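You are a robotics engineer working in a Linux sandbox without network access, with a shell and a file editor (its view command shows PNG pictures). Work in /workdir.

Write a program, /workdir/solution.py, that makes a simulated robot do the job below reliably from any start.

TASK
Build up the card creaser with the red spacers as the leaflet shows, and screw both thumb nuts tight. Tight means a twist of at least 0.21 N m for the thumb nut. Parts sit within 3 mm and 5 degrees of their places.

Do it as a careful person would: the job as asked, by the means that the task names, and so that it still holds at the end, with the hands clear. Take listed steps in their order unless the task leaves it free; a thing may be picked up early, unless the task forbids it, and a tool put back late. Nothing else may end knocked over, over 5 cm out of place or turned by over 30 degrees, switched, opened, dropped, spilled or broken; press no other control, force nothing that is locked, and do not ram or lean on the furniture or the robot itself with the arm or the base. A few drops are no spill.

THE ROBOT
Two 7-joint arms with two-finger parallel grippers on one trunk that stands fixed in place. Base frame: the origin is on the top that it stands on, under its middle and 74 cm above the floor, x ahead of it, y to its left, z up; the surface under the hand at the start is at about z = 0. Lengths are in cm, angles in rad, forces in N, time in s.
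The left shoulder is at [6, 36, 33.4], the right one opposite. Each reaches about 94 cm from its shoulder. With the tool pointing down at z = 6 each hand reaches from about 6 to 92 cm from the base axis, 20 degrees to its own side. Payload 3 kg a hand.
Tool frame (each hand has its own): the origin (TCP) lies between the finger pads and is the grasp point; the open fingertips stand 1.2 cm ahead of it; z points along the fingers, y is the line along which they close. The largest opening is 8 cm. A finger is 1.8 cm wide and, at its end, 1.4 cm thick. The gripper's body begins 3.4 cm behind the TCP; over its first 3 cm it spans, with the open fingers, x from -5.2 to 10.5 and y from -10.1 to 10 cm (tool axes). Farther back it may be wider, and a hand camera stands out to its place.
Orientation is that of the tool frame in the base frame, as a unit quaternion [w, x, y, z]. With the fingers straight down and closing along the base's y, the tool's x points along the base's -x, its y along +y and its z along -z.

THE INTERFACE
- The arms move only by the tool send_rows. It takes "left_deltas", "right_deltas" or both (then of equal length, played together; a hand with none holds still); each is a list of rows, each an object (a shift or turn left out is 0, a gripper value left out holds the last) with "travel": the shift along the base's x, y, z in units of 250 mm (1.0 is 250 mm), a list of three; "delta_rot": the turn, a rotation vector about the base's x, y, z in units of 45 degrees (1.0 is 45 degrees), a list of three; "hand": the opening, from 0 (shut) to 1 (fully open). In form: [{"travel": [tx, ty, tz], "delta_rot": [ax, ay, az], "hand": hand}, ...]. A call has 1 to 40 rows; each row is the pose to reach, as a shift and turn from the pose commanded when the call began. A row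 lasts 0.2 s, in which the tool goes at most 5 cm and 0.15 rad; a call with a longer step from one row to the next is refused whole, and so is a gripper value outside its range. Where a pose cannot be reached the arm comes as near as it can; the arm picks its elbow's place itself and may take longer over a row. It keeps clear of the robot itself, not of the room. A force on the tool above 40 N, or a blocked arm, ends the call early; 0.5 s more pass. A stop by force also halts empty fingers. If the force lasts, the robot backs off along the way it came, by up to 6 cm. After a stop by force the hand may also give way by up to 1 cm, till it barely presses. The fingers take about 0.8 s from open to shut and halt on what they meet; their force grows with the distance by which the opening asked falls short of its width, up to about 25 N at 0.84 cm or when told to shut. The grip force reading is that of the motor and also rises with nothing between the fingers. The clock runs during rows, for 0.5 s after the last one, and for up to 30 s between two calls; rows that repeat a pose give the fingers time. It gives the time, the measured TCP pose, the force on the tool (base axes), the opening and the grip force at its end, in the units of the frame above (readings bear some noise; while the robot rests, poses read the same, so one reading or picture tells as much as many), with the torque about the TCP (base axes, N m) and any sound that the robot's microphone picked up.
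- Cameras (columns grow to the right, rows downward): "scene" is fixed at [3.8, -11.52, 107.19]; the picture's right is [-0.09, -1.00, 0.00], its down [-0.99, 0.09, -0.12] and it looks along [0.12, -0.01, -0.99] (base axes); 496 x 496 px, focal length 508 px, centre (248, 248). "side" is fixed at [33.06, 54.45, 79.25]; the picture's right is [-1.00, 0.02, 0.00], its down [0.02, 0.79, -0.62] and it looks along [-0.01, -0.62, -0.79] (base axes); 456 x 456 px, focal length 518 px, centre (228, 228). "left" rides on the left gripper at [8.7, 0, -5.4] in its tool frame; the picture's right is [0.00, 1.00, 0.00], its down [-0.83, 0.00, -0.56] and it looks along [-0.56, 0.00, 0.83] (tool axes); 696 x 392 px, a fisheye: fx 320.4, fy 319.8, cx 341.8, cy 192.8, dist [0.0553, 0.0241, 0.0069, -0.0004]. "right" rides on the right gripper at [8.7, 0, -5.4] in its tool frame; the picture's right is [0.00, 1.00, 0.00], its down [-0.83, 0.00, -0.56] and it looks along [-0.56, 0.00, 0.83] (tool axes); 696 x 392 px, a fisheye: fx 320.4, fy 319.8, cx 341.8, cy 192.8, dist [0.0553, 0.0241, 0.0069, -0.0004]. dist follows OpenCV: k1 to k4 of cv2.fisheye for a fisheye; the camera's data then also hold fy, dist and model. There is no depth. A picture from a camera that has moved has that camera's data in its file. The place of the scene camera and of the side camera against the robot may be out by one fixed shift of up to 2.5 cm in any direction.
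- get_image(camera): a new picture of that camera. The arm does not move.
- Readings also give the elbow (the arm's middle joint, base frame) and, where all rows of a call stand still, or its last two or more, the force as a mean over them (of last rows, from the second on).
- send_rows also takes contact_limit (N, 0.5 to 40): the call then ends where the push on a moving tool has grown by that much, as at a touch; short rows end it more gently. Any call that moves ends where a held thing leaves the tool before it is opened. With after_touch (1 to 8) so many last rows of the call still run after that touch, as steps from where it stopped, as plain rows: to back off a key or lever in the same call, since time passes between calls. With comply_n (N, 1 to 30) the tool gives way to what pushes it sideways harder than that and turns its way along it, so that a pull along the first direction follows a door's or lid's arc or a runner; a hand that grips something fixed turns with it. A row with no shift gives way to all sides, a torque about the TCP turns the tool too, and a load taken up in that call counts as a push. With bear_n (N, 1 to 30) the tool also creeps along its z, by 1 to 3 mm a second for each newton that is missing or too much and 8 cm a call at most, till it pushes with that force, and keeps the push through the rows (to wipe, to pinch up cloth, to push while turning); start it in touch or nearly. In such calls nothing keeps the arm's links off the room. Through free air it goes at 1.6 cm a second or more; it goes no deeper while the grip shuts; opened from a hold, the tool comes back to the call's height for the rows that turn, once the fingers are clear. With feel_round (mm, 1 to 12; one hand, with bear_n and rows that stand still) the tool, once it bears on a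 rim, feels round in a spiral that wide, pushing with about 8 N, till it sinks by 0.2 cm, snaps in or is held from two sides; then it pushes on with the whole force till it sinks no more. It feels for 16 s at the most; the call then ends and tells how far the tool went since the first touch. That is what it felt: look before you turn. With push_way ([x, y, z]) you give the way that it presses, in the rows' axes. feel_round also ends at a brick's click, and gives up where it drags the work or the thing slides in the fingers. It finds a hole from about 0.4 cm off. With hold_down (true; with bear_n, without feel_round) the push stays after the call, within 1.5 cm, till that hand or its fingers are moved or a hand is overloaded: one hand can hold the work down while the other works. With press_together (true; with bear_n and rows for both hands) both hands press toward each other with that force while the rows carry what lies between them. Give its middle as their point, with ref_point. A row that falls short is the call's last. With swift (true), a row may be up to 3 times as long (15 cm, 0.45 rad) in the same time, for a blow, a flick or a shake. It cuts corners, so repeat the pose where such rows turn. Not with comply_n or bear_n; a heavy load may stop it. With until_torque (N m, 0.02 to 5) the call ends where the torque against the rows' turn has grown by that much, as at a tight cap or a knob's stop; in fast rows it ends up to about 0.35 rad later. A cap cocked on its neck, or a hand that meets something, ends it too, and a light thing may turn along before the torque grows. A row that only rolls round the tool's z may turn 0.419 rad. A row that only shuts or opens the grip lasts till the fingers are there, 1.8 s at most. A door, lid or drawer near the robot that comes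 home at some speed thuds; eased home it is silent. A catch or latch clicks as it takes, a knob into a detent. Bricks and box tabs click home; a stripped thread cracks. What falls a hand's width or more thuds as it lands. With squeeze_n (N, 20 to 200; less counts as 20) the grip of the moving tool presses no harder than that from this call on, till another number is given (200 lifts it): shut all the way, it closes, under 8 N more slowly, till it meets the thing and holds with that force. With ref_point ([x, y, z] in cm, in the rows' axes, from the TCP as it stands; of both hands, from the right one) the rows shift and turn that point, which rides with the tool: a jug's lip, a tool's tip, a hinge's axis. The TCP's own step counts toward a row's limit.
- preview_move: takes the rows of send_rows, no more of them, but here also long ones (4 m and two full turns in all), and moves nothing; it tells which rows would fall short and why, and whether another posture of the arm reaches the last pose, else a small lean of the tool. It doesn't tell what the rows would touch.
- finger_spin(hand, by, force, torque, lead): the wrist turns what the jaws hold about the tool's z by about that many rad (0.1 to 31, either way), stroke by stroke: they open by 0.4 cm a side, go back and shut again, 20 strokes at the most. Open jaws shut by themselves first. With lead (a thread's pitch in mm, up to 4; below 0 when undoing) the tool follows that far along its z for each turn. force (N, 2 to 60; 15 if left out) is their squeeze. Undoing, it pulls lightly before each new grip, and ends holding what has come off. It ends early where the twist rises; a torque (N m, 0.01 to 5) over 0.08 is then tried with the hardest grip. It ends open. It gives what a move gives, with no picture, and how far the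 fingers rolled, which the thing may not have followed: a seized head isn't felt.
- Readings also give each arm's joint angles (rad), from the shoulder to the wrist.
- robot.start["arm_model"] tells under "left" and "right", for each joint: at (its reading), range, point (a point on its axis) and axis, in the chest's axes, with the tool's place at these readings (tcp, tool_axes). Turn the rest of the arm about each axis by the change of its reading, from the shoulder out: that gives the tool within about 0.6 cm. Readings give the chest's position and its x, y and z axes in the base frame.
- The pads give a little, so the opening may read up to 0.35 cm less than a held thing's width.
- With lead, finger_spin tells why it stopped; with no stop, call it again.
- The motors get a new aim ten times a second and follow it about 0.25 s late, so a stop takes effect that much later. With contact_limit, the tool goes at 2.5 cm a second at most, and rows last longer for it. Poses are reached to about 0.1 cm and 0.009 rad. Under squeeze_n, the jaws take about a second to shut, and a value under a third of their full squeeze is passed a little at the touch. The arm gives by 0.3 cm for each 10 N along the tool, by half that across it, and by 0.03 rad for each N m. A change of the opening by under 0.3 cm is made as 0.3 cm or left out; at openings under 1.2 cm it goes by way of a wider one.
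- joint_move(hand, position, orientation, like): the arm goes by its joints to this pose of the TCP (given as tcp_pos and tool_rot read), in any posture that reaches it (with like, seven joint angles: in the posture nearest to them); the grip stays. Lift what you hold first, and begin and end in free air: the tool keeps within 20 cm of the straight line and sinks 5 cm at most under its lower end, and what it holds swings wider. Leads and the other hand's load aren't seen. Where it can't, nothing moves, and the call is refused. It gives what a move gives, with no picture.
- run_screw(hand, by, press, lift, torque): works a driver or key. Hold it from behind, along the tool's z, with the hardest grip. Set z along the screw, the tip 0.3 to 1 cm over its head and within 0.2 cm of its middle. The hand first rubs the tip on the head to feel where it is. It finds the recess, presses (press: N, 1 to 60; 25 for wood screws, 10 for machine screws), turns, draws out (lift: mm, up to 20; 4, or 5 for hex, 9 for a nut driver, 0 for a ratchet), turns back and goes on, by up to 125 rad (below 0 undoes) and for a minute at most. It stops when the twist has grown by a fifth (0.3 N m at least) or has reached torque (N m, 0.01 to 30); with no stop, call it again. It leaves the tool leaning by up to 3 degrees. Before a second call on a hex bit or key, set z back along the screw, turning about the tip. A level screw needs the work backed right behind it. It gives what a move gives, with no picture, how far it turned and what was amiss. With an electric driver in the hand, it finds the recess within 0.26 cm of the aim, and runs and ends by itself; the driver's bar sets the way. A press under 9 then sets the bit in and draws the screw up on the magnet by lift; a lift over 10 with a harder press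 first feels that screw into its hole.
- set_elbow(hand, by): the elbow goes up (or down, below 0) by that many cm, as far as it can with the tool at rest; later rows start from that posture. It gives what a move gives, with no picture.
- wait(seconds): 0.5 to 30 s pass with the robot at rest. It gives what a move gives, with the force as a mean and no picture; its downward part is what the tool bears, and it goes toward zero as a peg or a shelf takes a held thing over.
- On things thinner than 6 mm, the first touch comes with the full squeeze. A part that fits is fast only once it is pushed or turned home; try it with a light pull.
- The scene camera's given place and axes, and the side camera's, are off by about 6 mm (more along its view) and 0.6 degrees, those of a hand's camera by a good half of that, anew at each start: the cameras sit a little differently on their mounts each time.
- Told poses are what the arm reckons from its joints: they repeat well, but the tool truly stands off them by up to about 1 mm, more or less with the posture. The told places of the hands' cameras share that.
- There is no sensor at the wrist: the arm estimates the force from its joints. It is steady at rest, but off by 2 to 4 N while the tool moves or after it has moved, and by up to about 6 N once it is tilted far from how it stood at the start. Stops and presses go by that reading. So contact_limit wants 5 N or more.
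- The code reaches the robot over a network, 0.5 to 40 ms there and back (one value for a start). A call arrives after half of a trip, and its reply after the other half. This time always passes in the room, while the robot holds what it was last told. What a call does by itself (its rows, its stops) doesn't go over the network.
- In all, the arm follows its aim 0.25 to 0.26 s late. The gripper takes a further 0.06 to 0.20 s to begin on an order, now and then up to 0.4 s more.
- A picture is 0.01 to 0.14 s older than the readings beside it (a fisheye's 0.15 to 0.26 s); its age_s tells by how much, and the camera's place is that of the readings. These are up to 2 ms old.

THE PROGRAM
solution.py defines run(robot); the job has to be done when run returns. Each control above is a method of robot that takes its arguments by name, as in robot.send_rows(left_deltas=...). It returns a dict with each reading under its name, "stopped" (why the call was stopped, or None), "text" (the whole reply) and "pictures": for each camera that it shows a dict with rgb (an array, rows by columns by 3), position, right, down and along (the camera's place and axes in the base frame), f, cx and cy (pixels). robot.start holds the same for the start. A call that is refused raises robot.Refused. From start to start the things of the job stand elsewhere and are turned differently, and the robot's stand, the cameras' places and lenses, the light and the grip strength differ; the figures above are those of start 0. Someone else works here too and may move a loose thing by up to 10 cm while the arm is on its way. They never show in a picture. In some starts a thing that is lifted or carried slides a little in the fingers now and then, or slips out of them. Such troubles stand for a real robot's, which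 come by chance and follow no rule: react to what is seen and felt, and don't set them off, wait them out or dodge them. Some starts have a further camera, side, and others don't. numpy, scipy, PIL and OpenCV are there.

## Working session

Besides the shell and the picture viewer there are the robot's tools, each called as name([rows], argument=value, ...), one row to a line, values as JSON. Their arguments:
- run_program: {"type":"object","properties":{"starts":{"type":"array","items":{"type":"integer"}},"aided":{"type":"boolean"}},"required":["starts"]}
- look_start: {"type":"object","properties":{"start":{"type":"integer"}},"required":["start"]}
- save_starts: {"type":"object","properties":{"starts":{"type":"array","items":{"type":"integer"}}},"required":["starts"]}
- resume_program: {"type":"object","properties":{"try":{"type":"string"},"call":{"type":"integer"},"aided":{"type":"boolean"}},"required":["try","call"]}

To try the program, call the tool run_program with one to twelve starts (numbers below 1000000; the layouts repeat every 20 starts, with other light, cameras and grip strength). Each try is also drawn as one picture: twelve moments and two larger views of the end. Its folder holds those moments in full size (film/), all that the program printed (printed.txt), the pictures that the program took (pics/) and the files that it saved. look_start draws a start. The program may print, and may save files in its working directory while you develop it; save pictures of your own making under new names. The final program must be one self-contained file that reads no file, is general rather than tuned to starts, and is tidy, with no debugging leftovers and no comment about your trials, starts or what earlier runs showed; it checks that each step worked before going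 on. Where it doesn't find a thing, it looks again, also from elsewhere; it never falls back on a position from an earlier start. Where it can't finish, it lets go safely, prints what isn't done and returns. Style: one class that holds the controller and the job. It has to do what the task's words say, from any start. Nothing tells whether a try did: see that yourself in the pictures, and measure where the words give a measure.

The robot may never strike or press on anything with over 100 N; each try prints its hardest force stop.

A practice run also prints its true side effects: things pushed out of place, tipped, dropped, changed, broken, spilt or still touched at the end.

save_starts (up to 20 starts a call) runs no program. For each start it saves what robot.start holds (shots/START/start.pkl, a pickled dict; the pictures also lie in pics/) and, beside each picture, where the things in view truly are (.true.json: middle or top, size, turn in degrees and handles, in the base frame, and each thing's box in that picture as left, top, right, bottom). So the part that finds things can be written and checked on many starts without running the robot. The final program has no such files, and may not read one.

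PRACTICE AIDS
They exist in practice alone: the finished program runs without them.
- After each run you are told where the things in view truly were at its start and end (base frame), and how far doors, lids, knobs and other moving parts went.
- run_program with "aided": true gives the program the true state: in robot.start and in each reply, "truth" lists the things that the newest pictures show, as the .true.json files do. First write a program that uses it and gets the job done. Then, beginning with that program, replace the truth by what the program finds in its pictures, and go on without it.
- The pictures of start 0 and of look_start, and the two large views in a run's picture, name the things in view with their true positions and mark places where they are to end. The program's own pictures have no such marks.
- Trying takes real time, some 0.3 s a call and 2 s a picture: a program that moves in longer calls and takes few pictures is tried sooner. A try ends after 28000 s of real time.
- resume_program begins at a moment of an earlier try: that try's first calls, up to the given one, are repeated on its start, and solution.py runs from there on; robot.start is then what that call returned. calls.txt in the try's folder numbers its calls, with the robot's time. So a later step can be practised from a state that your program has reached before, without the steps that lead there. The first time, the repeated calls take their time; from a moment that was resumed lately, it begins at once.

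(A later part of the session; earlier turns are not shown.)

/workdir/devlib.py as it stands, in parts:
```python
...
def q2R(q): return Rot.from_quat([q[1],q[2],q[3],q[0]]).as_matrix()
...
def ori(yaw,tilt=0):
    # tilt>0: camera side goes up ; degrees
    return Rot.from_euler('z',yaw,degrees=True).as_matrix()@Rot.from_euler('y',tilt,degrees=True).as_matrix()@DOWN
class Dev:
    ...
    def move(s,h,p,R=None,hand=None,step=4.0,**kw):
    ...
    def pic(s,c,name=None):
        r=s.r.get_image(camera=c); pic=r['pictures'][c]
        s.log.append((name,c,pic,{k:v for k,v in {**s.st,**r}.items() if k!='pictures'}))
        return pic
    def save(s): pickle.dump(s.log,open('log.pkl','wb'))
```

run_program(starts=[0], aided=true)

```text
start 0: the program ran to its end; ended at 31 s after 26 calls; force stops 0; side effects: none; picture: runs/003_start0/film.png
truly, at the start (base frame, cm): steel collar middle [15.7, 0.8, 0.6], turned 99.0 degrees; creasing wheel middle [17.5, 22.4, 0.8], turned 59.0 degrees; long spacer middle [38.2, 26.4, 2.4], turned -80.0 degrees; creasing wheel middle [32.6, 14.7, 0.8], turned -110.0 degrees; steel collar middle [33.4, -7.4, 0.6], turned 88.0 degrees; steel collar middle [25.2, 13.5, 0.6], turned 100.0 degrees; rubber roller middle [40.4, -9.9, 0.8], turned -103.0 degrees; long spacer middle [29.6, -45.7, 2.4], turned 34.0 degrees; rubber roller middle [30.6, -14.4, 0.8], turned 89.0 degrees; steel collar middle [9.5, -24.1, 0.6], turned -140.0 degrees; shaft bridge middle [35.4, -23.8, 0.5], turned 29.0 degrees; thumb nut middle [13.7, -14.2, 0.9], turned -8.0 degrees; thumb nut middle [33.0, -36.5, 0.9], turned -2.0 degrees; creaser leaflet middle [57.3, -10.5, 13.3], turned -90.0 degrees; short spacer middle [25.0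, -35.0, 1.6], turned -90.0 degrees
truly, at the end (base frame, cm): steel collar middle [15.7, 0.8, 0.6], turned 99.0 degrees; creasing wheel middle [17.5, 22.4, 0.8], turned 59.0 degrees; long spacer middle [38.2, 26.4, 2.4], turned -80.0 degrees; creasing wheel middle [32.6, 14.7, 0.8], turned -110.0 degrees; steel collar middle [33.4, -7.4, 0.6], turned 88.0 degrees; steel collar middle [25.2, 13.5, 0.6], turned 100.0 degrees; rubber roller middle [40.4, -9.9, 0.8], turned -103.0 degrees; long spacer middle [29.6, -45.7, 2.4], turned 34.0 degrees; rubber roller middle [30.6, -14.4, 0.8], turned 89.0 degrees; steel collar middle [9.5, -24.1, 0.6], turned -140.0 degrees; shaft bridge middle [35.4, -23.8, 0.5], turned 29.0 degrees; thumb nut middle [13.7, -14.2, 0.9], turned -8.0 degrees; thumb nut middle [33.0, -36.5, 0.9], turned -2.0 degrees; short spacer middle [25.0, -35.0, 1.6], turned -90.0 degrees; creaser leaflet middle [57.3, -10.5, 13.3], turned -90.0 degrees; short spacer middle [25.0, 29.0, 1.6], turned -90.0 degrees
'pictures': {}}
{'stopped': None, 'text': "right hand would fall short: row 1 (row 1: the arm would meet the robot's body; short by 26.7 cm and 0.0 rad; no clear posture reaches the last pose from here)", 'right hand would fall short': "row 1 (row 1: the arm would meet the robot's body; short by 26.7 cm and 0.0 rad; no clear posture reaches the last pose from here)", 'truth': [{'name': 'steel collar', 'centre': [15.7, 0.8, 0.6], 'size': [2.8, 2.8, 1.2], 'yaw': 99.0, 'tilt': 0, 'foot_top_z': [0.0, 1.2]}, {'name': 'creasing wheel', 'centre': [17.5, 22.4, 0.8], 'size': [5.6, 5.6, 1.6], 'yaw': 59.0, 'tilt': 0, 'foot_top_z': [0.0, 1.6]}, {'name': 'long spacer', 'centre': [38.2, 26.4, 2.4], 'size': [2.6, 2.6, 4.8], 'yaw': -80.0, 'tilt': 0, 'foot_top_z':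 [0.0, 4.8]}, {'name': 'creasing wheel', 'centre': [32.6, 14.7, 0.8], 'size': [5.6, 5.6, 1.6], 'yaw': -110.0, 'tilt': 0, 'foot_top_z': [0.0, 1.6]}, {'name': 'steel collar', 'centre': [33.4, -7.4, 0.6], 'size': [2.8, 2.8, 1.2], 'yaw': 88.0, 'tilt': 0, 'foot_top_z': [0.0, 1.2]}, {'name': 'steel collar', 'centre': [25.2, 13.5, 0.6], 'size': [2.8, 2.8, 1.2], 'yaw': 100.0, 'tilt': 0, 'foot_top_z': [0.0, 1.2]}, {'name': 'rubber roller', 'centre': [40.4, -9.9, 0.8], 'size': [5.6, 5.6, 1.6], 'yaw': -103.0, 'tilt': 0, 'foot_top_z': [0.0, 1.6]}, {'name': 'long spacer', 'centre': [29.6, -45.7, 2.4], 'size': [2.6, 2.6, 4.8], 'yaw': 34.0, 'tilt': 0, 'foot_top_z': [0.0, 4.8]}, {'name': 'rubber roller', 'centre': [30.6, -14.4, 0.8], 'size': [5.6, 5.6, 1.6], 'yaw': 89.0, 'tilt': 0, 'foot_top_z': [0.0, 1.6]}, {'name': 'steel collar', 'centre': [9.5, -24.1, 0.6], 'size': [2.8, 2.8, 1.2], 'yaw': -140.0, 'tilt': 0, 'foot_top_z': [0.0, 1.2]}, {'name': 'shaft bridge', 'centre': [35.4, -23.8, 0.5], 'size': [9.4, 3.0, 1.0], 'yaw': 29.0, 'tilt': 0, 'foot_top_z': [0.0, 1.0]}, {'name': 'thumb nut', 'centre': [13.7, -14.2, 0.9], 'size': [2.8, 2.8, 1.8], 'yaw': -8.0, 'tilt': 0, 'foot_top_z': [0.0, 1.8]}, {'name': 'thumb nut', 'centre': [33.0, -36.5, 0.9], 'size': [2.8, 2.8, 1.8], 'yaw': -2.0, 'tilt': 0, 'foot_top_z': [0.0, 1.8]}, {'name': 'short spacer', 'centre': [25.0, -35.0, 1.6], 'size': [2.6, 2.6, 3.2], 'yaw': -90.0, 'tilt': 0, 'foot_top_z': [0.0, 3.2]}, {'name': 'creaser leaflet', 'centre': [57.3, -10.5, 13.3], 'size': [42.0, 19.3, 26.5], 'yaw': -90.0, 'tilt': 0, 'foot_top_z': [0.0, 26.5]}, {'name': 'short spacer', 'centre': [25.0, 29.0, 1.6], 'size': [2.6, 2.6, 3.2], 'yaw': -90.0, 'tilt': 0, 'foot_top_z': [0.0, 3.2]}], 'pictures': {}}
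```

```bash
cd /workdir; ls runs/003_start0 runs/003_start0/pics; cut -c1-400 runs/003_start0/printed.txt | head -50; cat runs/003_start0/calls.txt | cut -c1-200
cat > mont.py <<'E'
import sys
from PIL import Image
def mont(files,out,cols=3,rot=False,scale=1):
    ims=[Image.open(f).convert('RGB') for f in files]
    if scale!=1: ims=[i.resize((int(i.width*scale),int(i.height*scale)),Image.LANCZOS) for i in ims]
    w=max(i.width for i in ims);h=max(i.height for i in ims)
    im=Image.new('RGB',(w*cols,h*((len(ims)+cols-1)//cols)))
    for k,i in enumerate(ims): im.paste(i.rotate(180) if rot else i,((k%cols)*w,(k//cols)*h))
    im.save(out)
if __name__=='__main__':
    mont(sys.argv[4:],sys.argv[1],int(sys.argv[2]),False,float(sys.argv[3]))
E
python3 mont.py v/a.png 3 1 $(ls runs/003_start0/pics/*.png | grep -v 000_)
```

```text
runs/003_start0:
calls.txt
film
film.png
log.pkl
pics
printed.txt
solution.py

runs/003_start0/pics:
000_left.json
000_left.png
000_right.json
000_right.png
000_scene.json
000_scene.png
000_side.json
000_side.png
002_left.json
002_left.png
004_left.json
004_left.png
006_left.json
006_left.png
009_left.json
009_left.png
011_left.json
011_left.png
014_left.json
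014_left.png
019_left.json
019_left.png
020_side.json
020_side.png
021_scene.json
021_scene.png
023_left.json
023_left.png
025_left.json
025_left.png
028_left.json
028_left.png
t: 1.4
left_tcp_pos: [42.0, -2.03, 31.98]
left_tool_rot: [0.002, 0.0, 1.0, 0.0]
left_force: [1.9, 1.0, -1.5]
left_torque: [-0.07, 0.1, -0.11]
left_opening: 8.0
left_grip_force: 0.1
left_joint angles: [0.595, -0.059, 0.215, 2.171, 0.012, 1.028, 0.805]
left_elbow: [10.09, 31.08, 65.4]
right_tcp_pos: [40.89, -45.41, 36.56]
right_tool_rot: [0.0, 0.0, 1.0, 0.0]
right_force: [0.0, -0.1, 0.0]
right_torque: [0.0, 0.0, -0.01]
right_opening: 8.0
right_grip_force: 0.1
right_joint angles: [-0.246, -0.611, -0.016, 2.566, -0.009, 1.185, -0.255]
right_elbow: [-4.98, -33.28, 64.0]
left joints allow a turn about the tool's z of: [4.363, -1.222]
chest position: [-0.02, 0.01, 33.4]
chest axes: [[1.0, 0.0, 0.0], [0.0, 1.0, 0.0], [0.0, 0.0, 1.0]]
[]
{'stopped': None, 'text': "right hand would fall short: row 1 (row 1: the arm would meet the robot's body; short by 27.7 cm and 0.0 rad; no clear posture reaches the last pose from here)", 'right hand would fall short': "row 1 (row 1: the arm would meet the robot's body; short by 27.7 cm and 0.0 rad; no clear posture reaches the last pose from here)", 'truth': [{'name': 'steel collar', 'centre': [
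{'stopped': None, 'text': "right hand would fall short: row 1 (row 1: the arm would meet the robot's body; short by 26.7 cm and 0.0 rad; no clear posture reaches the last pose from here)", 'right hand would fall short': "row 1 (row 1: the arm would meet the robot's body; short by 26.7 cm and 0.0 rad; no clear posture reaches the last pose from here)", 'truth': [{'name': 'steel collar', 'centre': [
1 1.4 s send_rows
2 1.4 s get_image
3 2.9 s send_rows
4 2.9 s get_image
5 4.4 s send_rows
6 4.4 s get_image
7 5.3 s send_rows
8 5.3 s get_image
9 8.3 s send_rows
10 8.3 s get_image
11 13.4 s send_rows
12 13.4 s get_image
13 16.4 s send_rows
14 19.5 s send_rows
15 21.6 s send_rows
16 21.6 s get_image
17 21.6 s get_image
18 21.6 s get_image
19 22.7 s send_rows
20 22.7 s get_image
21 25.7 s send_rows
22 25.7 s get_image
23 30.8 s send_rows
24 30.8 s get_image
25 30.8 s preview_move
26 30.8 s preview_move
```

View /workdir/v/a.png

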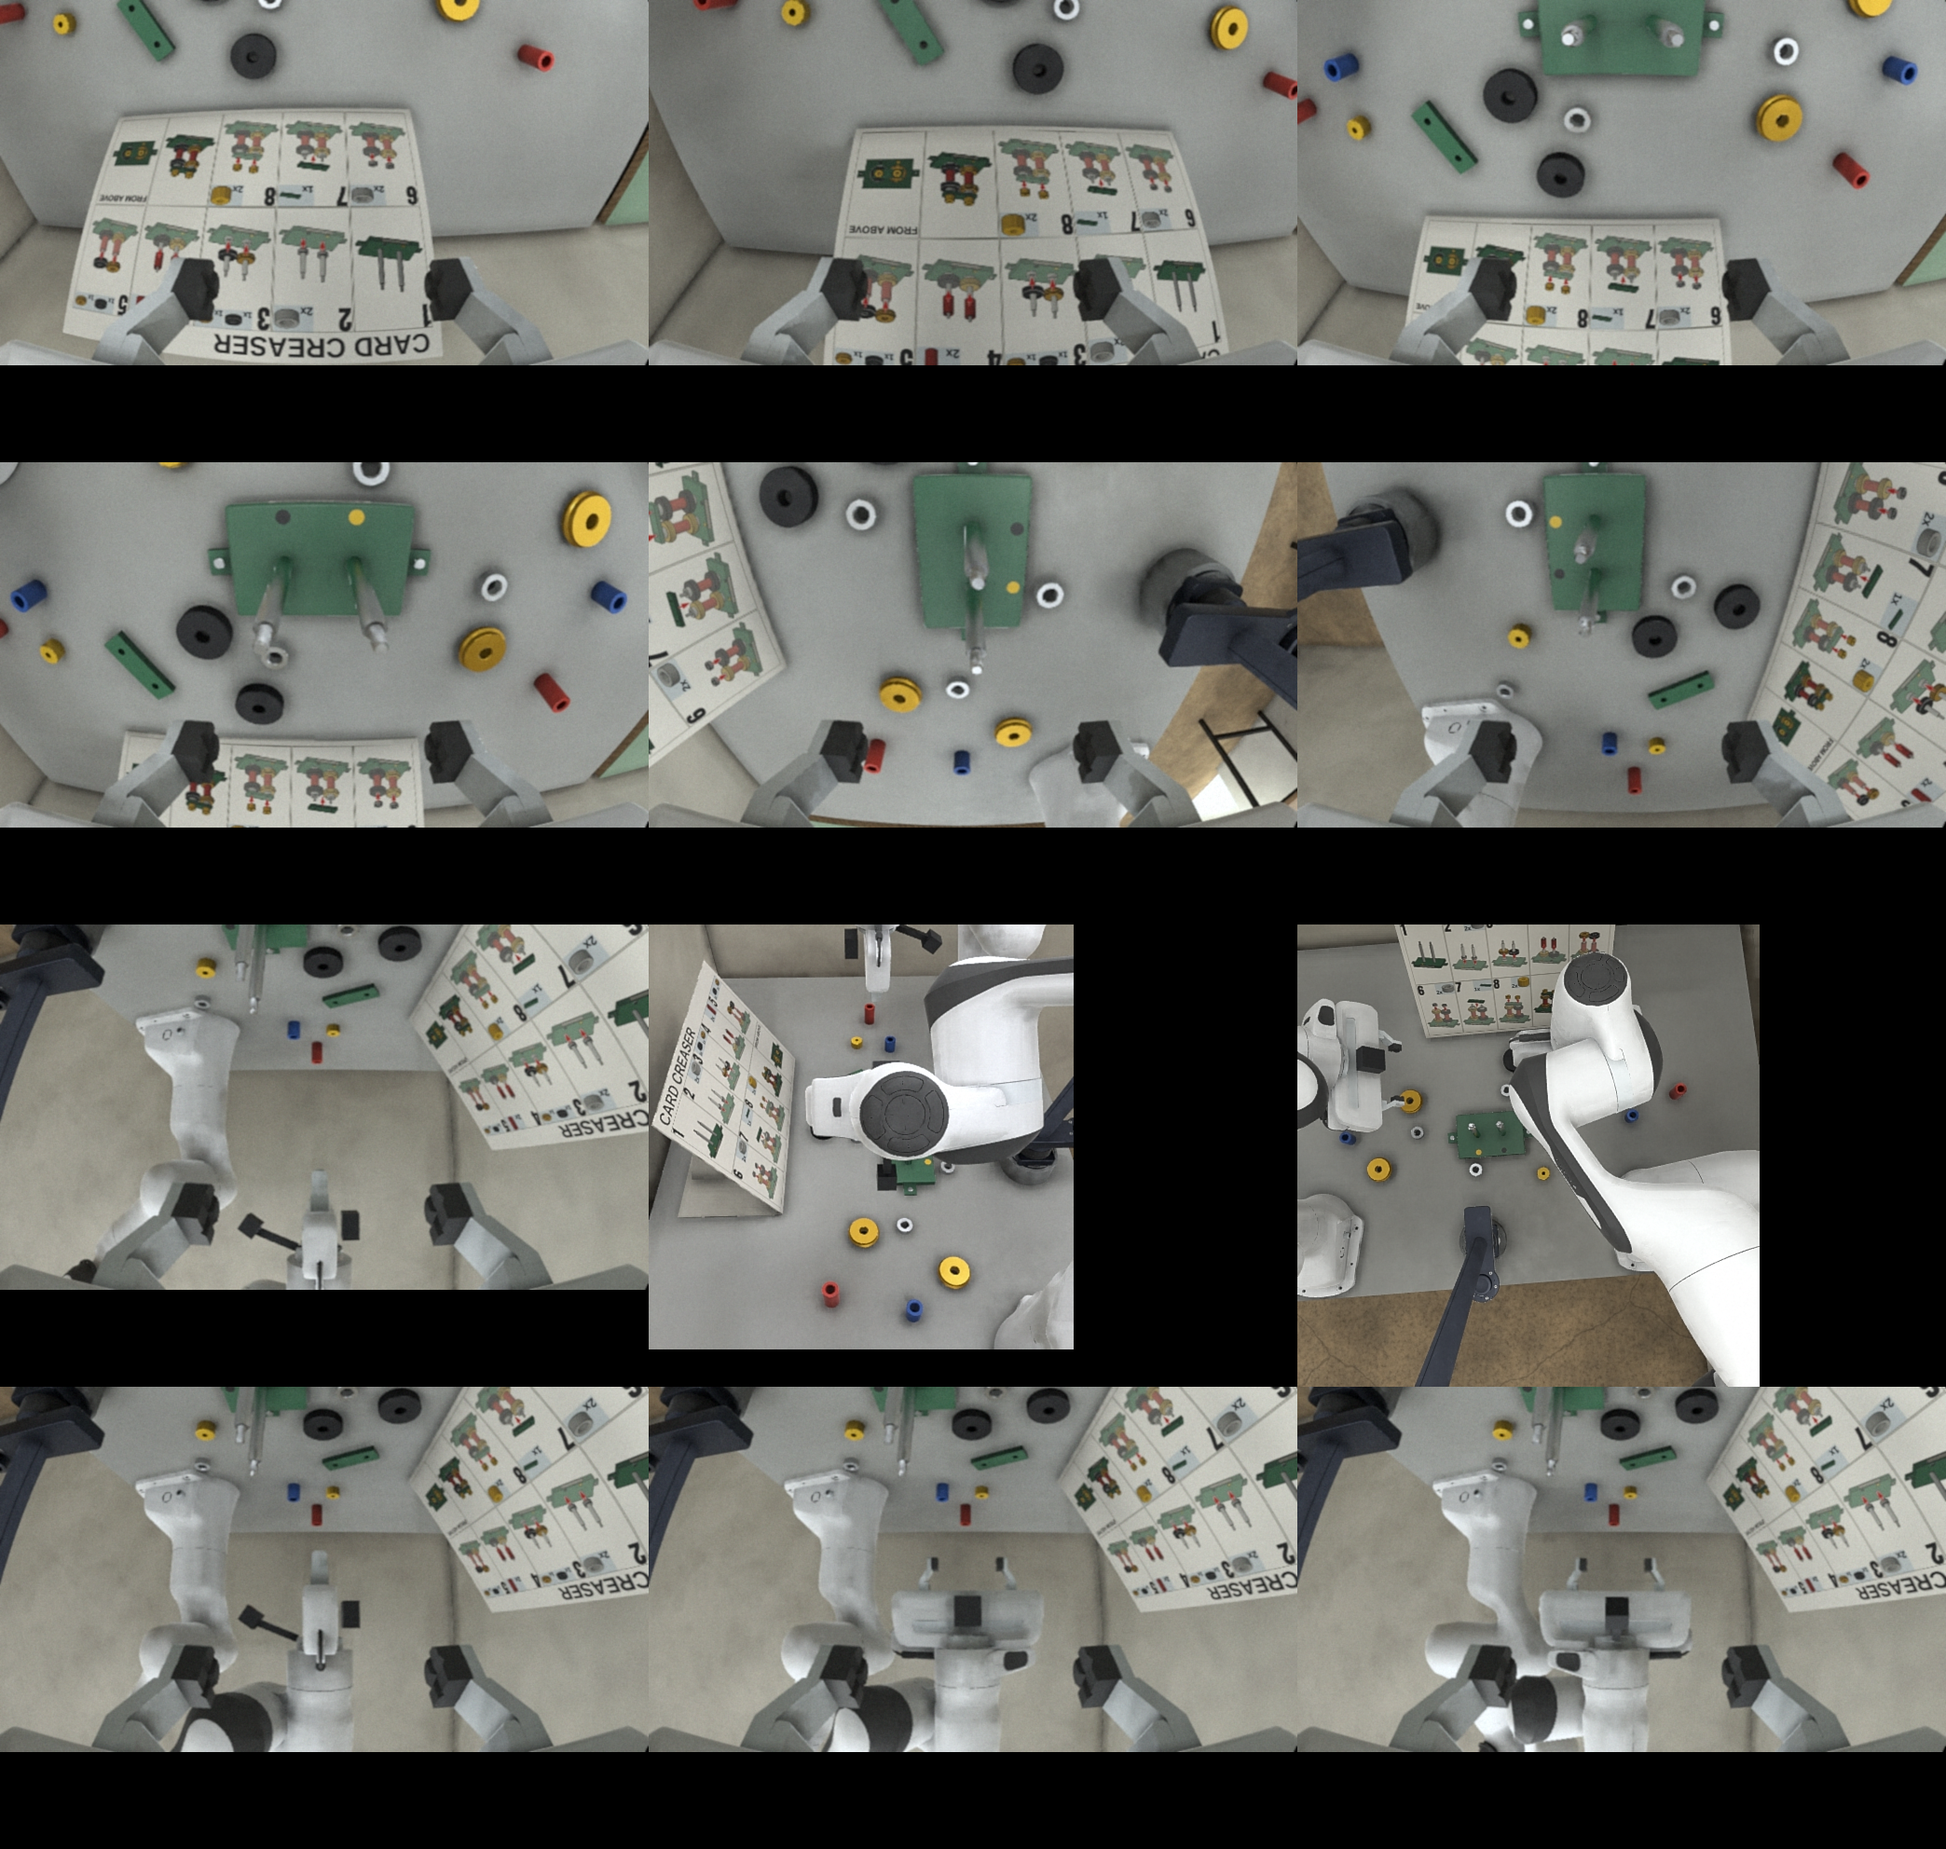

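```bash
cd /workdir; cat > solution.py <<'E'
import sys; sys.path.insert(0,'/workdir')
from devlib import *
def campose(d,h,cam,target,yaw):
    cam=np.array(cam,float); v=np.array(target,float)-cam
    yaw=np.degrees(np.arctan2(v[1],v[0])) if yaw is None else yaw
    el=np.degrees(np.arctan2(np.hypot(v[0],v[1]),-v[2]))
    R=ori(yaw,34.1-el)
    return cam-R@np.array([8.7,0,-5.4]),R
def run(robot):
    d=Dev(robot)
    d.move('left',[42,-2,32],ori(0))
    for cam,t in [((37,-2,17),(51,-2,6)),((37,-17,17),(51,-17,6)),((41,-20,28),(56,-20,16)),((41,-3,28),(56,-3,16))]:
        p,R=campose(d,'left',cam,t,0); d.move('left',p,R); d.pic('left','leaf')
    d.move('left',[30,-3,26],ori(0))
    for yaw in (0,-45,-90,-135,45,90):
        d.move('left',[24,-3,18],ori(yaw)); d.pic('left','base')
    d.move('left',[24,-3,24],ori(0))
    d.move('left',[28,22,24],ori(0))
    d.move('left',[28,22,14],ori(-90,-30)); d.pic('left','side')
    d.move('left',[28,14,10],ori(-90,-30)); d.pic('left','side')
    d.move('left',[28,14,20],ori(0))
    d.move('left',[35,14.5,6],ori(0)); d.pic('left','wheel')
    d.move('left',[35,14.5,22],ori(0))
    d.move('left',[37,-23,22],ori(0))
    d.move('left',[39,-23,8],ori(0)); d.pic('left','bridge')
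    d.move('left',[37,-36,8],ori(0)); d.pic('left','nut')
    d.save()
E
```

```text
(no output)
```

run_program(starts=[0])

```text
start 0: the program ran to its end; ended at 32 s after 37 calls; force stops 0; side effects: none; picture: runs/004_start0/film.png
truly, at the start (base frame, cm): steel collar middle [15.7, 0.8, 0.6], turned 99.0 degrees; creasing wheel middle [17.5, 22.4, 0.8], turned 59.0 degrees; long spacer middle [38.2, 26.4, 2.4], turned -80.0 degrees; creasing wheel middle [32.6, 14.7, 0.8], turned -110.0 degrees; steel collar middle [33.4, -7.4, 0.6], turned 88.0 degrees; steel collar middle [25.2, 13.5, 0.6], turned 100.0 degrees; rubber roller middle [40.4, -9.9, 0.8], turned -103.0 degrees; long spacer middle [29.6, -45.7, 2.4], turned 34.0 degrees; rubber roller middle [30.6, -14.4, 0.8], turned 89.0 degrees; steel collar middle [9.5, -24.1, 0.6], turned -140.0 degrees; shaft bridge middle [35.4, -23.8, 0.5], turned 29.0 degrees; thumb nut middle [13.7, -14.2, 0.9], turned -8.0 degrees; thumb nut middle [33.0, -36.5, 0.9], turned -2.0 degrees; creaser leaflet middle [57.3, -10.5, 13.3], turned -90.0 degrees; short spacer middle [25.0, -35.0, 1.6], turned -90.0 degrees
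truly, at the end (base frame, cm): steel collar middle [15.7, 0.8, 0.6], turned 99.0 degrees; creasing wheel middle [17.5, 22.4, 0.8], turned 59.0 degrees; long spacer middle [38.2, 26.4, 2.4], turned -80.0 degrees; creasing wheel middle [32.6, 14.7, 0.8], turned -110.0 degrees; steel collar middle [33.4, -7.4, 0.6], turned 88.0 degrees; steel collar middle [25.2, 13.5, 0.6], turned 100.0 degrees; rubber roller middle [40.4, -9.9, 0.8], turned -103.0 degrees; long spacer middle [29.6, -45.7, 2.4], turned 34.0 degrees; rubber roller middle [30.6, -14.4, 0.8], turned 89.0 degrees; steel collar middle [9.5, -24.1, 0.6], turned -140.0 degrees; shaft bridge middle [35.4, -23.8, 0.5], turned 29.0 degrees; thumb nut middle [13.7, -14.2, 0.9], turned -8.0 degrees; thumb nut middle [33.0, -36.5, 0.9], turned -2.0 degrees; creaser leaflet middle [57.3, -10.5, 13.3], turned -90.0 degrees; short spacer middle [25.0, -35.0, 1.6], turned -90.0 degrees; short spacer middle [25.0, 29.0, 1.6], turned -90.0 degrees
, -1.1, -1.1]
left_torque: [0.1, -0.05, -0.12]
left_opening: 8.0
left_grip_force: 0.0
left_joint angles: [2.731, -1.723, -1.3, 2.487, -1.452, 1.862, -3.641]
left_elbow: [38.12, 41.3, 30.79]
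left hand out of reach, approached as far as the arm can: row 1 (row 1: joint 2, 7 at its end (1 is at the shoulder); short by 3.3 cm and 0.087 rad)
right_tcp_pos: [40.89, -45.41, 36.56]
right_tool_rot: [0.0, 0.0, 1.0, 0.0]
right_force: [-0.6, 1.9, -2.3]
right_torque: [-0.05, 0.01, -0.07]
right_opening: 8
SHORT left [ 37. -23.  22.] [23.57 -2.56 21.76] 0.5595698006386148 t: 30.2
left_tcp_pos: [23.57, -2.56, 21.76]
left_tool_rot: [0.008, -0.276, 0.961, 0.0]
left_force: [1.2, 1.1, -2.0]
left_torque: [-0.13, -0.03, -0.04]
left_opening: 8.0
left_grip_force: 0.1
left_joint angles: [2.738, -1.716, -1.302, 2.484, -1.459, 1.861, -3.648]
left_elbow: [38.23, 41.1, 31.01]
left hand out of reach, approached as far as the arm can: row 1 (row 1: joint 2, 7 at its end (1 is at the shoulder); short by 3.3 cm and 0.087 rad)
right_tcp_pos: [40.89, -45.4, 36.56]
right_tool_rot: [0.0, 0.0, 1.0, 0.0]
right_force: [-0.5, 1.9, -2.2]
right_torque: [-0.04, 0.01, -0.05]
right_opening: 
SHORT left [ 39. -23.   8.] [23.66 -2.76 21.67] 0.5595698006386148 t: 30.9
left_tcp_pos: [23.66, -2.76, 21.67]
left_tool_rot: [0.008, -0.276, 0.961, 0.0]
left_force: [0.3, 0.7, -1.2]
left_torque: [-0.22, -0.08, -0.1]
left_opening: 8.0
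left_grip_force: 0.0
left_joint angles: [2.744, -1.714, -1.306, 2.478, -1.463, 1.857, -3.648]
left_elbow: [38.21, 40.91, 31.0]
left hand out of reach, approached as far as the arm can: row 1 (row 1: joint 2, 7 at its end (1 is at the shoulder); short by 3.4 cm and 0.07 rad)
right_tcp_pos: [40.89, -45.41, 36.56]
right_tool_rot: [0.0, 0.0, 1.0, 0.0]
right_force: [-0.5, 1.9, -2.2]
right_torque: [-0.04, 0.03, -0.07]
right_opening: 8
SHORT left [ 37. -36.   8.] [23.76 -3.21 21.5 ] 0.561671162335268 t: 31.6
left_tcp_pos: [23.76, -3.21, 21.5]
left_tool_rot: [0.01, -0.277, 0.961, 0.004]
left_force: [0.2, -0.2, -1.6]
left_torque: [-0.04, 0.03, -0.16]
left_opening: 8.0
left_grip_force: 0.1
left_joint angles: [2.765, -1.723, -1.307, 2.459, -1.471, 1.874, -3.646]
left_elbow: [38.3, 40.22, 30.8]
left hand out of reach, approached as far as the arm can: row 1 (row 1: joint 2, 7 at its end (1 is at the shoulder); short by 3.4 cm and 0.052 rad)
right_tcp_pos: [40.9, -45.39, 36.56]
right_tool_rot: [0.0, 0.0, 1.0, 0.0]
right_force: [-0.7, 1.0, -1.5]
right_torque: [0.02, 0.03, -0.09]
right_opening: 8.
```

```bash
cd /workdir; ls runs/004_start0/pics/*.png | grep -v 000_; python3 -c "
from mont import mont
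import glob
f=sorted(glob.glob('runs/004_start0/pics/*left.png'))[1:]
mont(f[:4],'v/a.png',2,True,1.3)
mont(f[4:7],'v/b.png',2,False,1.3)
"; grep -n SHORT runs/004_start0/printed.txt | cut -c1-200
```

```text
runs/004_start0/pics/003_left.png
runs/004_start0/pics/005_left.png
runs/004_start0/pics/008_left.png
runs/004_start0/pics/010_left.png
runs/004_start0/pics/013_left.png
runs/004_start0/pics/016_left.png
runs/004_start0/pics/018_left.png
runs/004_start0/pics/020_left.png
runs/004_start0/pics/023_left.png
runs/004_start0/pics/025_left.png
runs/004_start0/pics/030_left.png
runs/004_start0/pics/032_left.png
runs/004_start0/pics/035_left.png
runs/004_start0/pics/039_left.png
runs/004_start0/pics/042_left.png
1:SHORT left [24. -3. 24.] [23.95 -3.01 21.84] 0.5777604717331933 t: 25.2
16:SHORT left [28. 22. 24.] [23.84 -2.8  21.86] 0.5695384094553844 t: 25.9
32:SHORT left [28. 22. 14.] [23.74 -2.7  21.85] 2.1761742325394775 t: 26.6
47:SHORT left [28. 14. 10.] [23.65 -2.56 21.85] 2.1761742325394775 t: 27.3
62:SHORT left [28. 14. 20.] [23.65 -2.49 21.85] 0.5695657224889842 t: 28.1
77:SHORT left [35.  14.5  6. ] [23.59 -2.43 21.79] 0.5695657224889842 t: 28.8
92:SHORT left [35.  14.5 22. ] [23.59 -2.29 21.79] 0.5695657224889842 t: 29.5
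107:SHORT left [ 37. -23.  22.] [23.57 -2.56 21.76] 0.5595698006386148 t: 30.2
122:SHORT left [ 39. -23.   8.] [23.66 -2.76 21.67] 0.5595698006386148 t: 30.9
137:SHORT left [ 37. -36.   8.] [23.76 -3.21 21.5 ] 0.561671162335268 t: 31.6
```

View /workdir/v/a.png

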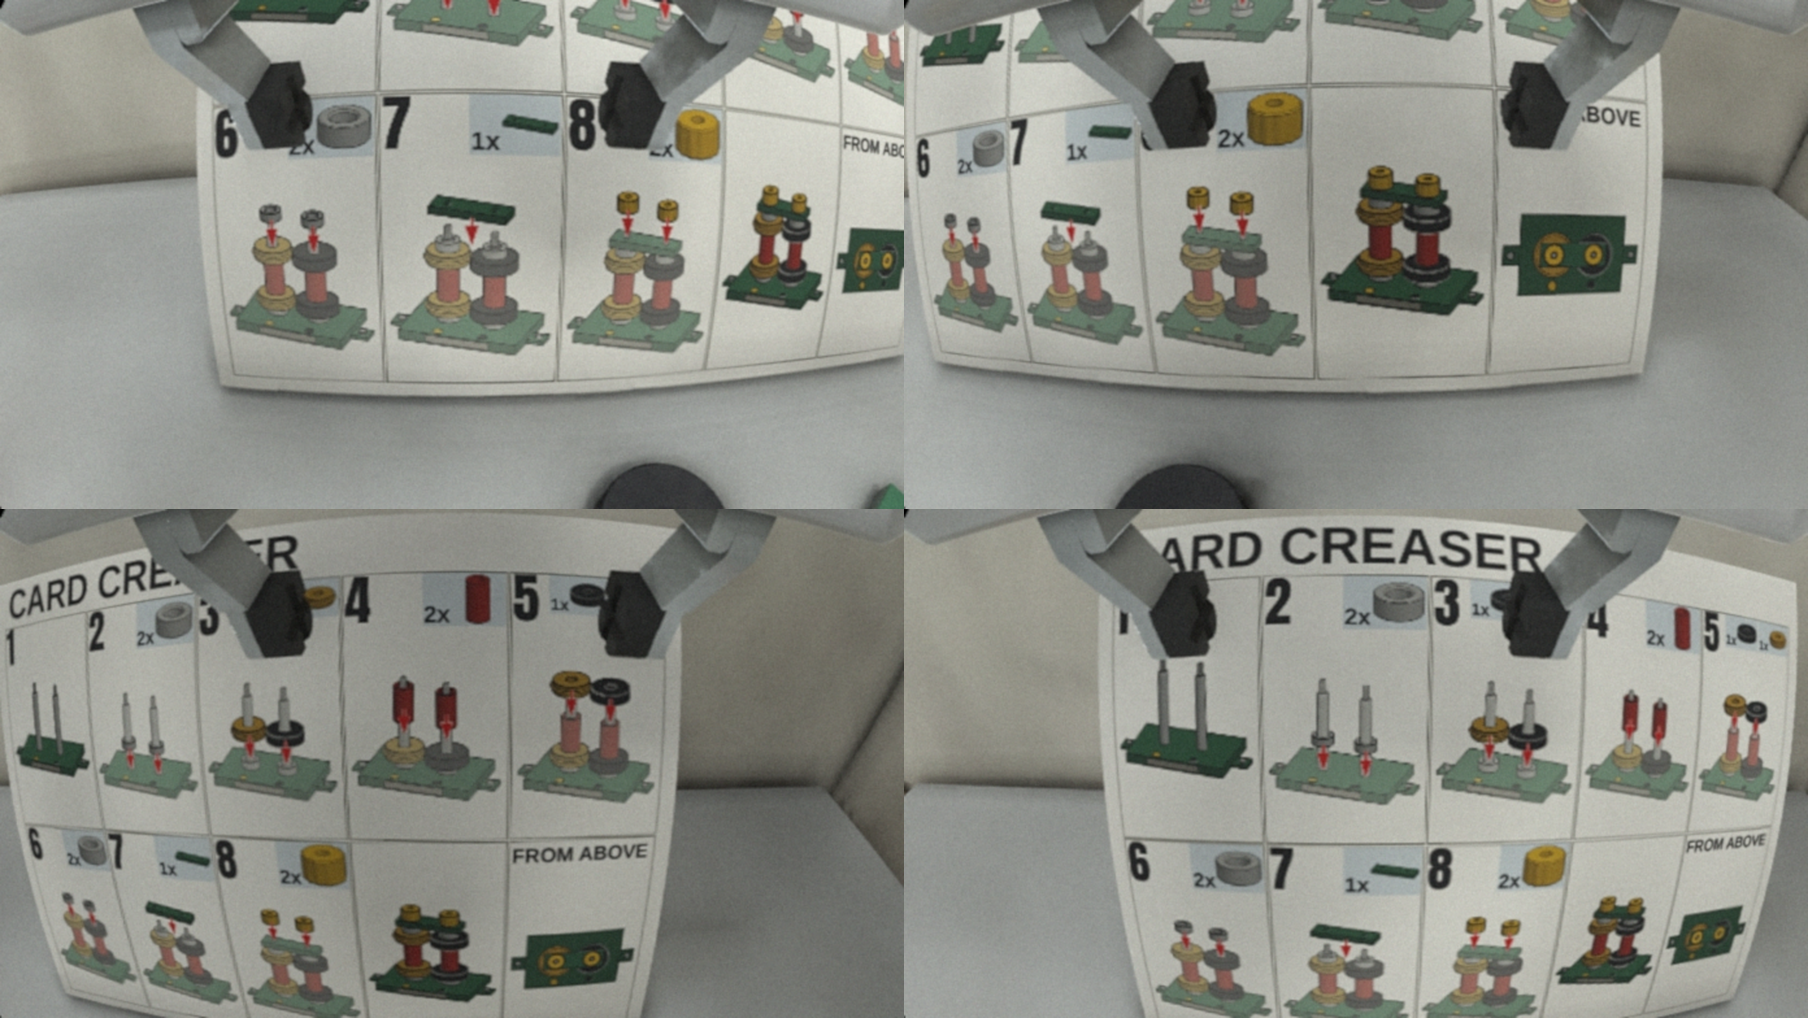

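View /workdir/v/b.png

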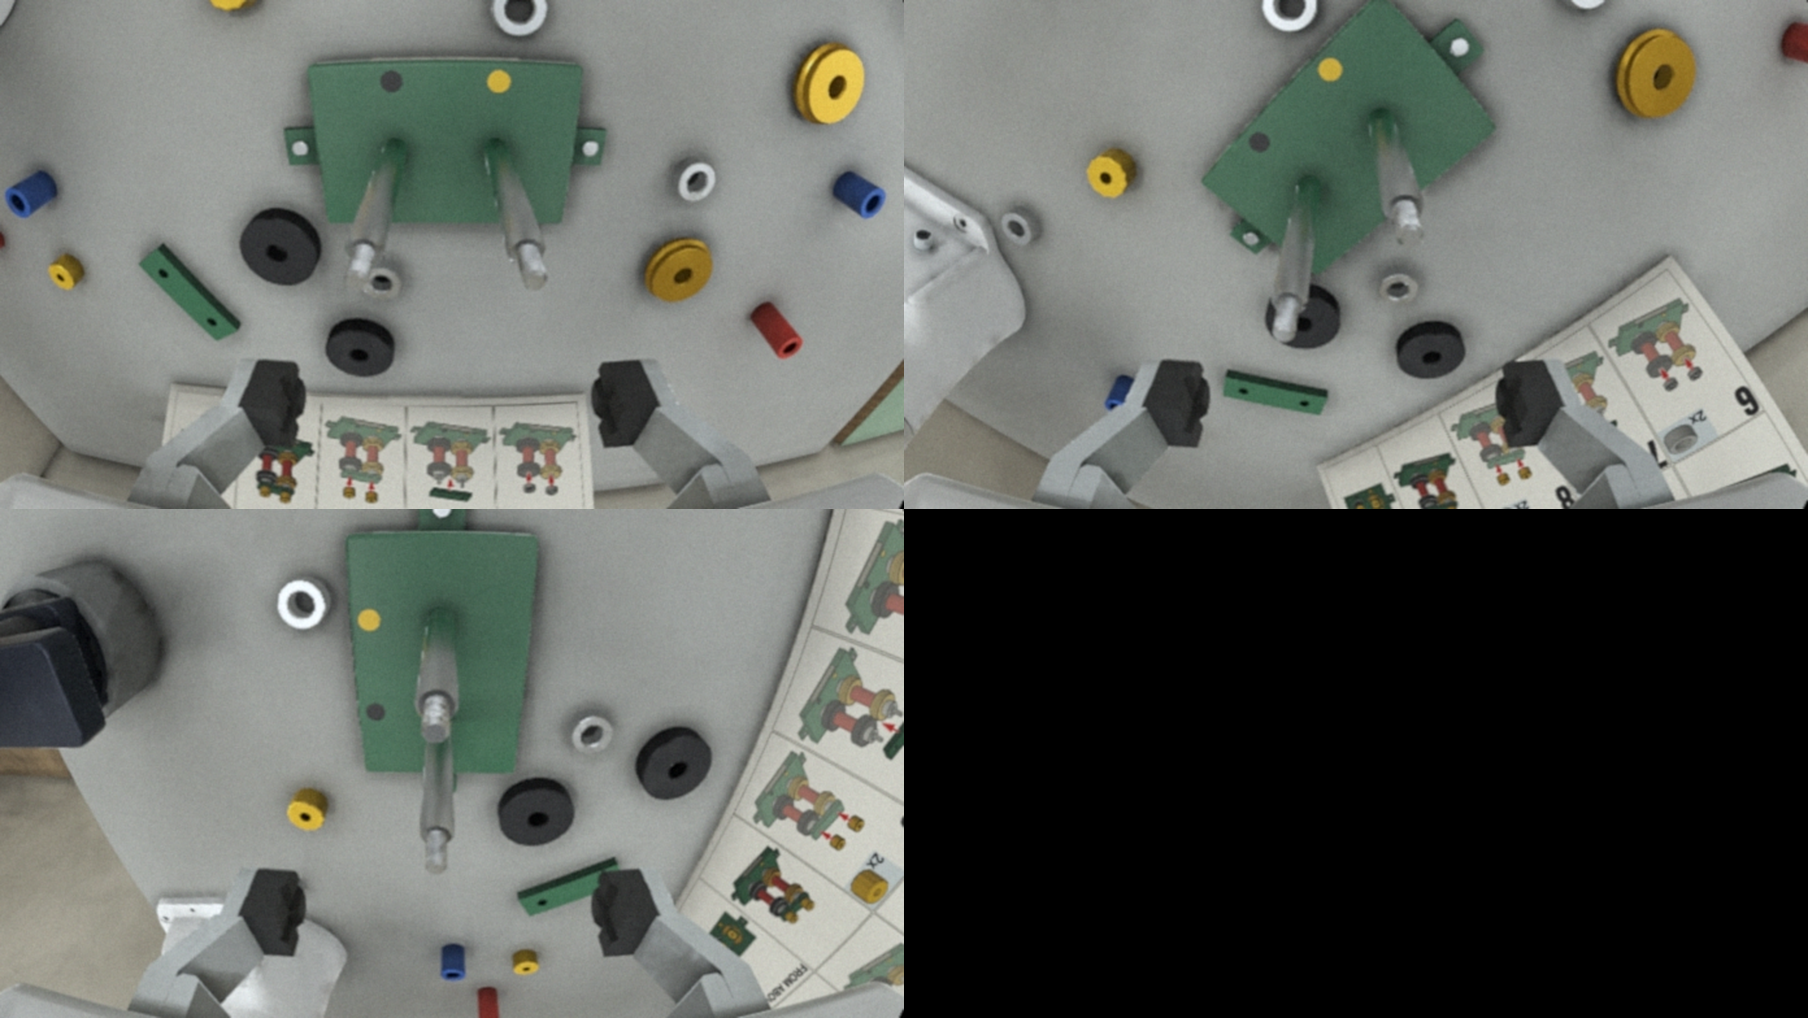

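```bash
cd /workdir; cat > camlib.py <<'E'
import numpy as np, pickle, cv2
from scipy.spatial.transform import Rotation as Rot
from devlib import q2R
def camR(p): return np.array([p['right'],p['down'],p['along']],float).T
def proj(p,X,pos=None,R=None):
    pos=p['position'] if pos is None else pos; R=camR(p) if R is None else R
    c=(np.asarray(X,float)-pos)@R
    if 'dist' not in p: return c[...,:2]/c[...,2:]*p['f']+[p['cx'],p['cy']]
    r=np.hypot(c[...,0],c[...,1])+1e-12; t=np.arctan2(r,c[...,2]); k=p['dist']; t2=t*t
    td=t*(1+t2*(k[0]+t2*(k[1]+t2*(k[2]+t2*k[3]))))
    return np.stack([p['f']*td*c[...,0]/r+p['cx'],p['fy']*td*c[...,1]/r+p['cy']],-1)
E
python3 -c "
from camlib import *
for i in range(20):
    s=pickle.load(open(f'shots/{i}/start.pkl','rb'))
    o=[]
    for h in ('left','right'):
        p=s['pictures'][h]; R=q2R(s[h+'_tool_rot'])
        o+=[np.round(R.T@(p['position']-s[h+'_tcp_pos']),2),np.round(R.T@p['along'],3),p['f'],p['cx'],p['cy']]
    print(i,*o)
"
python3 -c "
from PIL import Image, ImageDraw
im=Image.new('RGB',(1800,1500))
for k,(n,x0,y0) in enumerate([('013',200,20),('016',200,0),('018',200,0),('020',180,0)]):
    a=Image.open(f'runs/004_start0/pics/{n}_left.png').crop((x0,y0+0,x0+300,y0+290)).resize((900,870),Image.BICUBIC)
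    d=ImageDraw.Draw(a)
    for x in range(x0+20-x0%20,x0+300,20): d.text(((x-x0)*3-8,0),str(x),fill='red'); d.line([((x-x0)*3+1,10),((x-x0)*3+1,20)],fill='red')
    for y in range(y0+20,y0+290,20): d.text((0,(y-y0)*3-4),str(y),fill='red')
    if k==0: im=Image.new('RGB',(1800,1740))
    im.paste(a,((k%2)*900,(k//2)*870))
im.save('v/a.png')
"
```

```text
0 [ 8.65  0.07 -5.32] [-0.562 -0.001  0.827] 320.4 341.8 192.8 [ 8.7   0.03 -5.39] [-0.562 -0.001  0.827] 320.4 341.8 192.8
1 [ 8.65 -0.03 -5.34] [-0.561 -0.     0.828] 320.4 341.8 192.8 [ 8.65 -0.02 -5.37] [-0.562 -0.     0.827] 320.4 341.8 192.8
2 [ 8.66  0.04 -5.3 ] [-0.562 -0.     0.827] 320.4 341.8 192.8 [ 8.69  0.06 -5.4 ] [-0.562  0.     0.827] 320.4 341.8 192.8
3 [ 8.63 -0.04 -5.31] [-0.563 -0.     0.826] 320.4 341.8 192.8 [ 8.61 -0.05 -5.42] [-0.564  0.     0.826] 320.4 341.8 192.8
4 [ 8.62  0.04 -5.31] [-0.563 -0.001  0.826] 320.4 341.8 192.8 [ 8.67  0.04 -5.4 ] [-0.562 -0.001  0.827] 320.4 341.8 192.8
5 [ 8.65  0.03 -5.35] [-0.561 -0.     0.828] 320.4 341.8 192.8 [ 8.67  0.04 -5.38] [-0.562  0.001  0.827] 320.4 341.8 192.8
6 [ 8.7  -0.01 -5.32] [-0.562  0.001  0.827] 320.4 341.8 192.8 [ 8.66 -0.01 -5.41] [-0.562  0.001  0.827] 320.4 341.8 192.8
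7 [ 8.64  0.04 -5.3 ] [-0.563  0.001  0.827] 320.4 341.8 192.8 [ 8.69  0.02 -5.41] [-0.563  0.001  0.826] 320.4 341.8 192.8
8 [ 8.67 -0.04 -5.31] [-0.562  0.     0.827] 320.4 341.8 192.8 [ 8.65 -0.08 -5.43] [-0.561  0.001  0.828] 320.4 341.8 192.8
9 [ 8.83  0.03 -5.2 ] [-0.562 -0.     0.827] 320.4 341.8 192.8 [ 8.66  0.07 -5.43] [-0.562 -0.001  0.827] 320.4 341.8 192.8
10 [ 8.64 -0.09 -5.32] [-0.563  0.     0.827] 320.4 341.8 192.8 [ 8.61 -0.03 -5.4 ] [-0.563 -0.     0.826] 320.4 341.8 192.8
11 [ 8.63  0.05 -5.31] [-0.564 -0.001  0.826] 320.4 341.8 192.8 [ 8.69  0.05 -5.38] [-0.564 -0.     0.826] 320.4 341.8 192.8
12 [ 8.66  0.07 -5.32] [-0.562  0.002  0.827] 320.4 341.8 192.8 [ 8.66  0.04 -5.43] [-0.562  0.002  0.827] 320.4 341.8 192.8
13 [ 8.61 -0.04 -5.28] [-0.563  0.     0.827] 320.4 341.8 192.8 [ 8.61  0.04 -5.4 ] [-0.562 -0.     0.827] 320.4 341.8 192.8
14 [ 8.64 -0.   -5.34] [-0.561  0.001  0.827] 320.4 341.8 192.8 [ 8.63  0.02 -5.4 ] [-0.561  0.001  0.828] 320.4 341.8 192.8
15 [ 8.7  -0.01 -5.35] [-0.56   0.001  0.828] 320.4 341.8 192.8 [ 8.72 -0.05 -5.41] [-0.561 -0.001  0.828] 320.4 341.8 192.8
16 [ 8.66 -0.04 -5.3 ] [-0.562 -0.001  0.827] 320.4 341.8 192.8 [ 8.64 -0.04 -5.41] [-0.563 -0.001  0.827] 320.4 341.8 192.8
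17 [ 8.64 -0.03 -5.31] [-0.563 -0.001  0.827] 320.4 341.8 192.8 [ 8.63  0.   -5.4 ] [-0.563 -0.001  0.827] 320.4 341.8 192.8
18 [ 8.7   0.02 -5.29] [-0.564 -0.001  0.826] 320.4 341.8 192.8 [ 8.73 -0.02 -5.42] [-0.563 -0.001  0.826] 320.4 341.8 192.8
19 [ 8.69  0.08 -5.3 ] [-0.564 -0.     0.826] 320.4 341.8 192.8 [ 8.7   0.04 -5.41] [-0.563  0.001  0.827] 320.4 341.8 192.8
```

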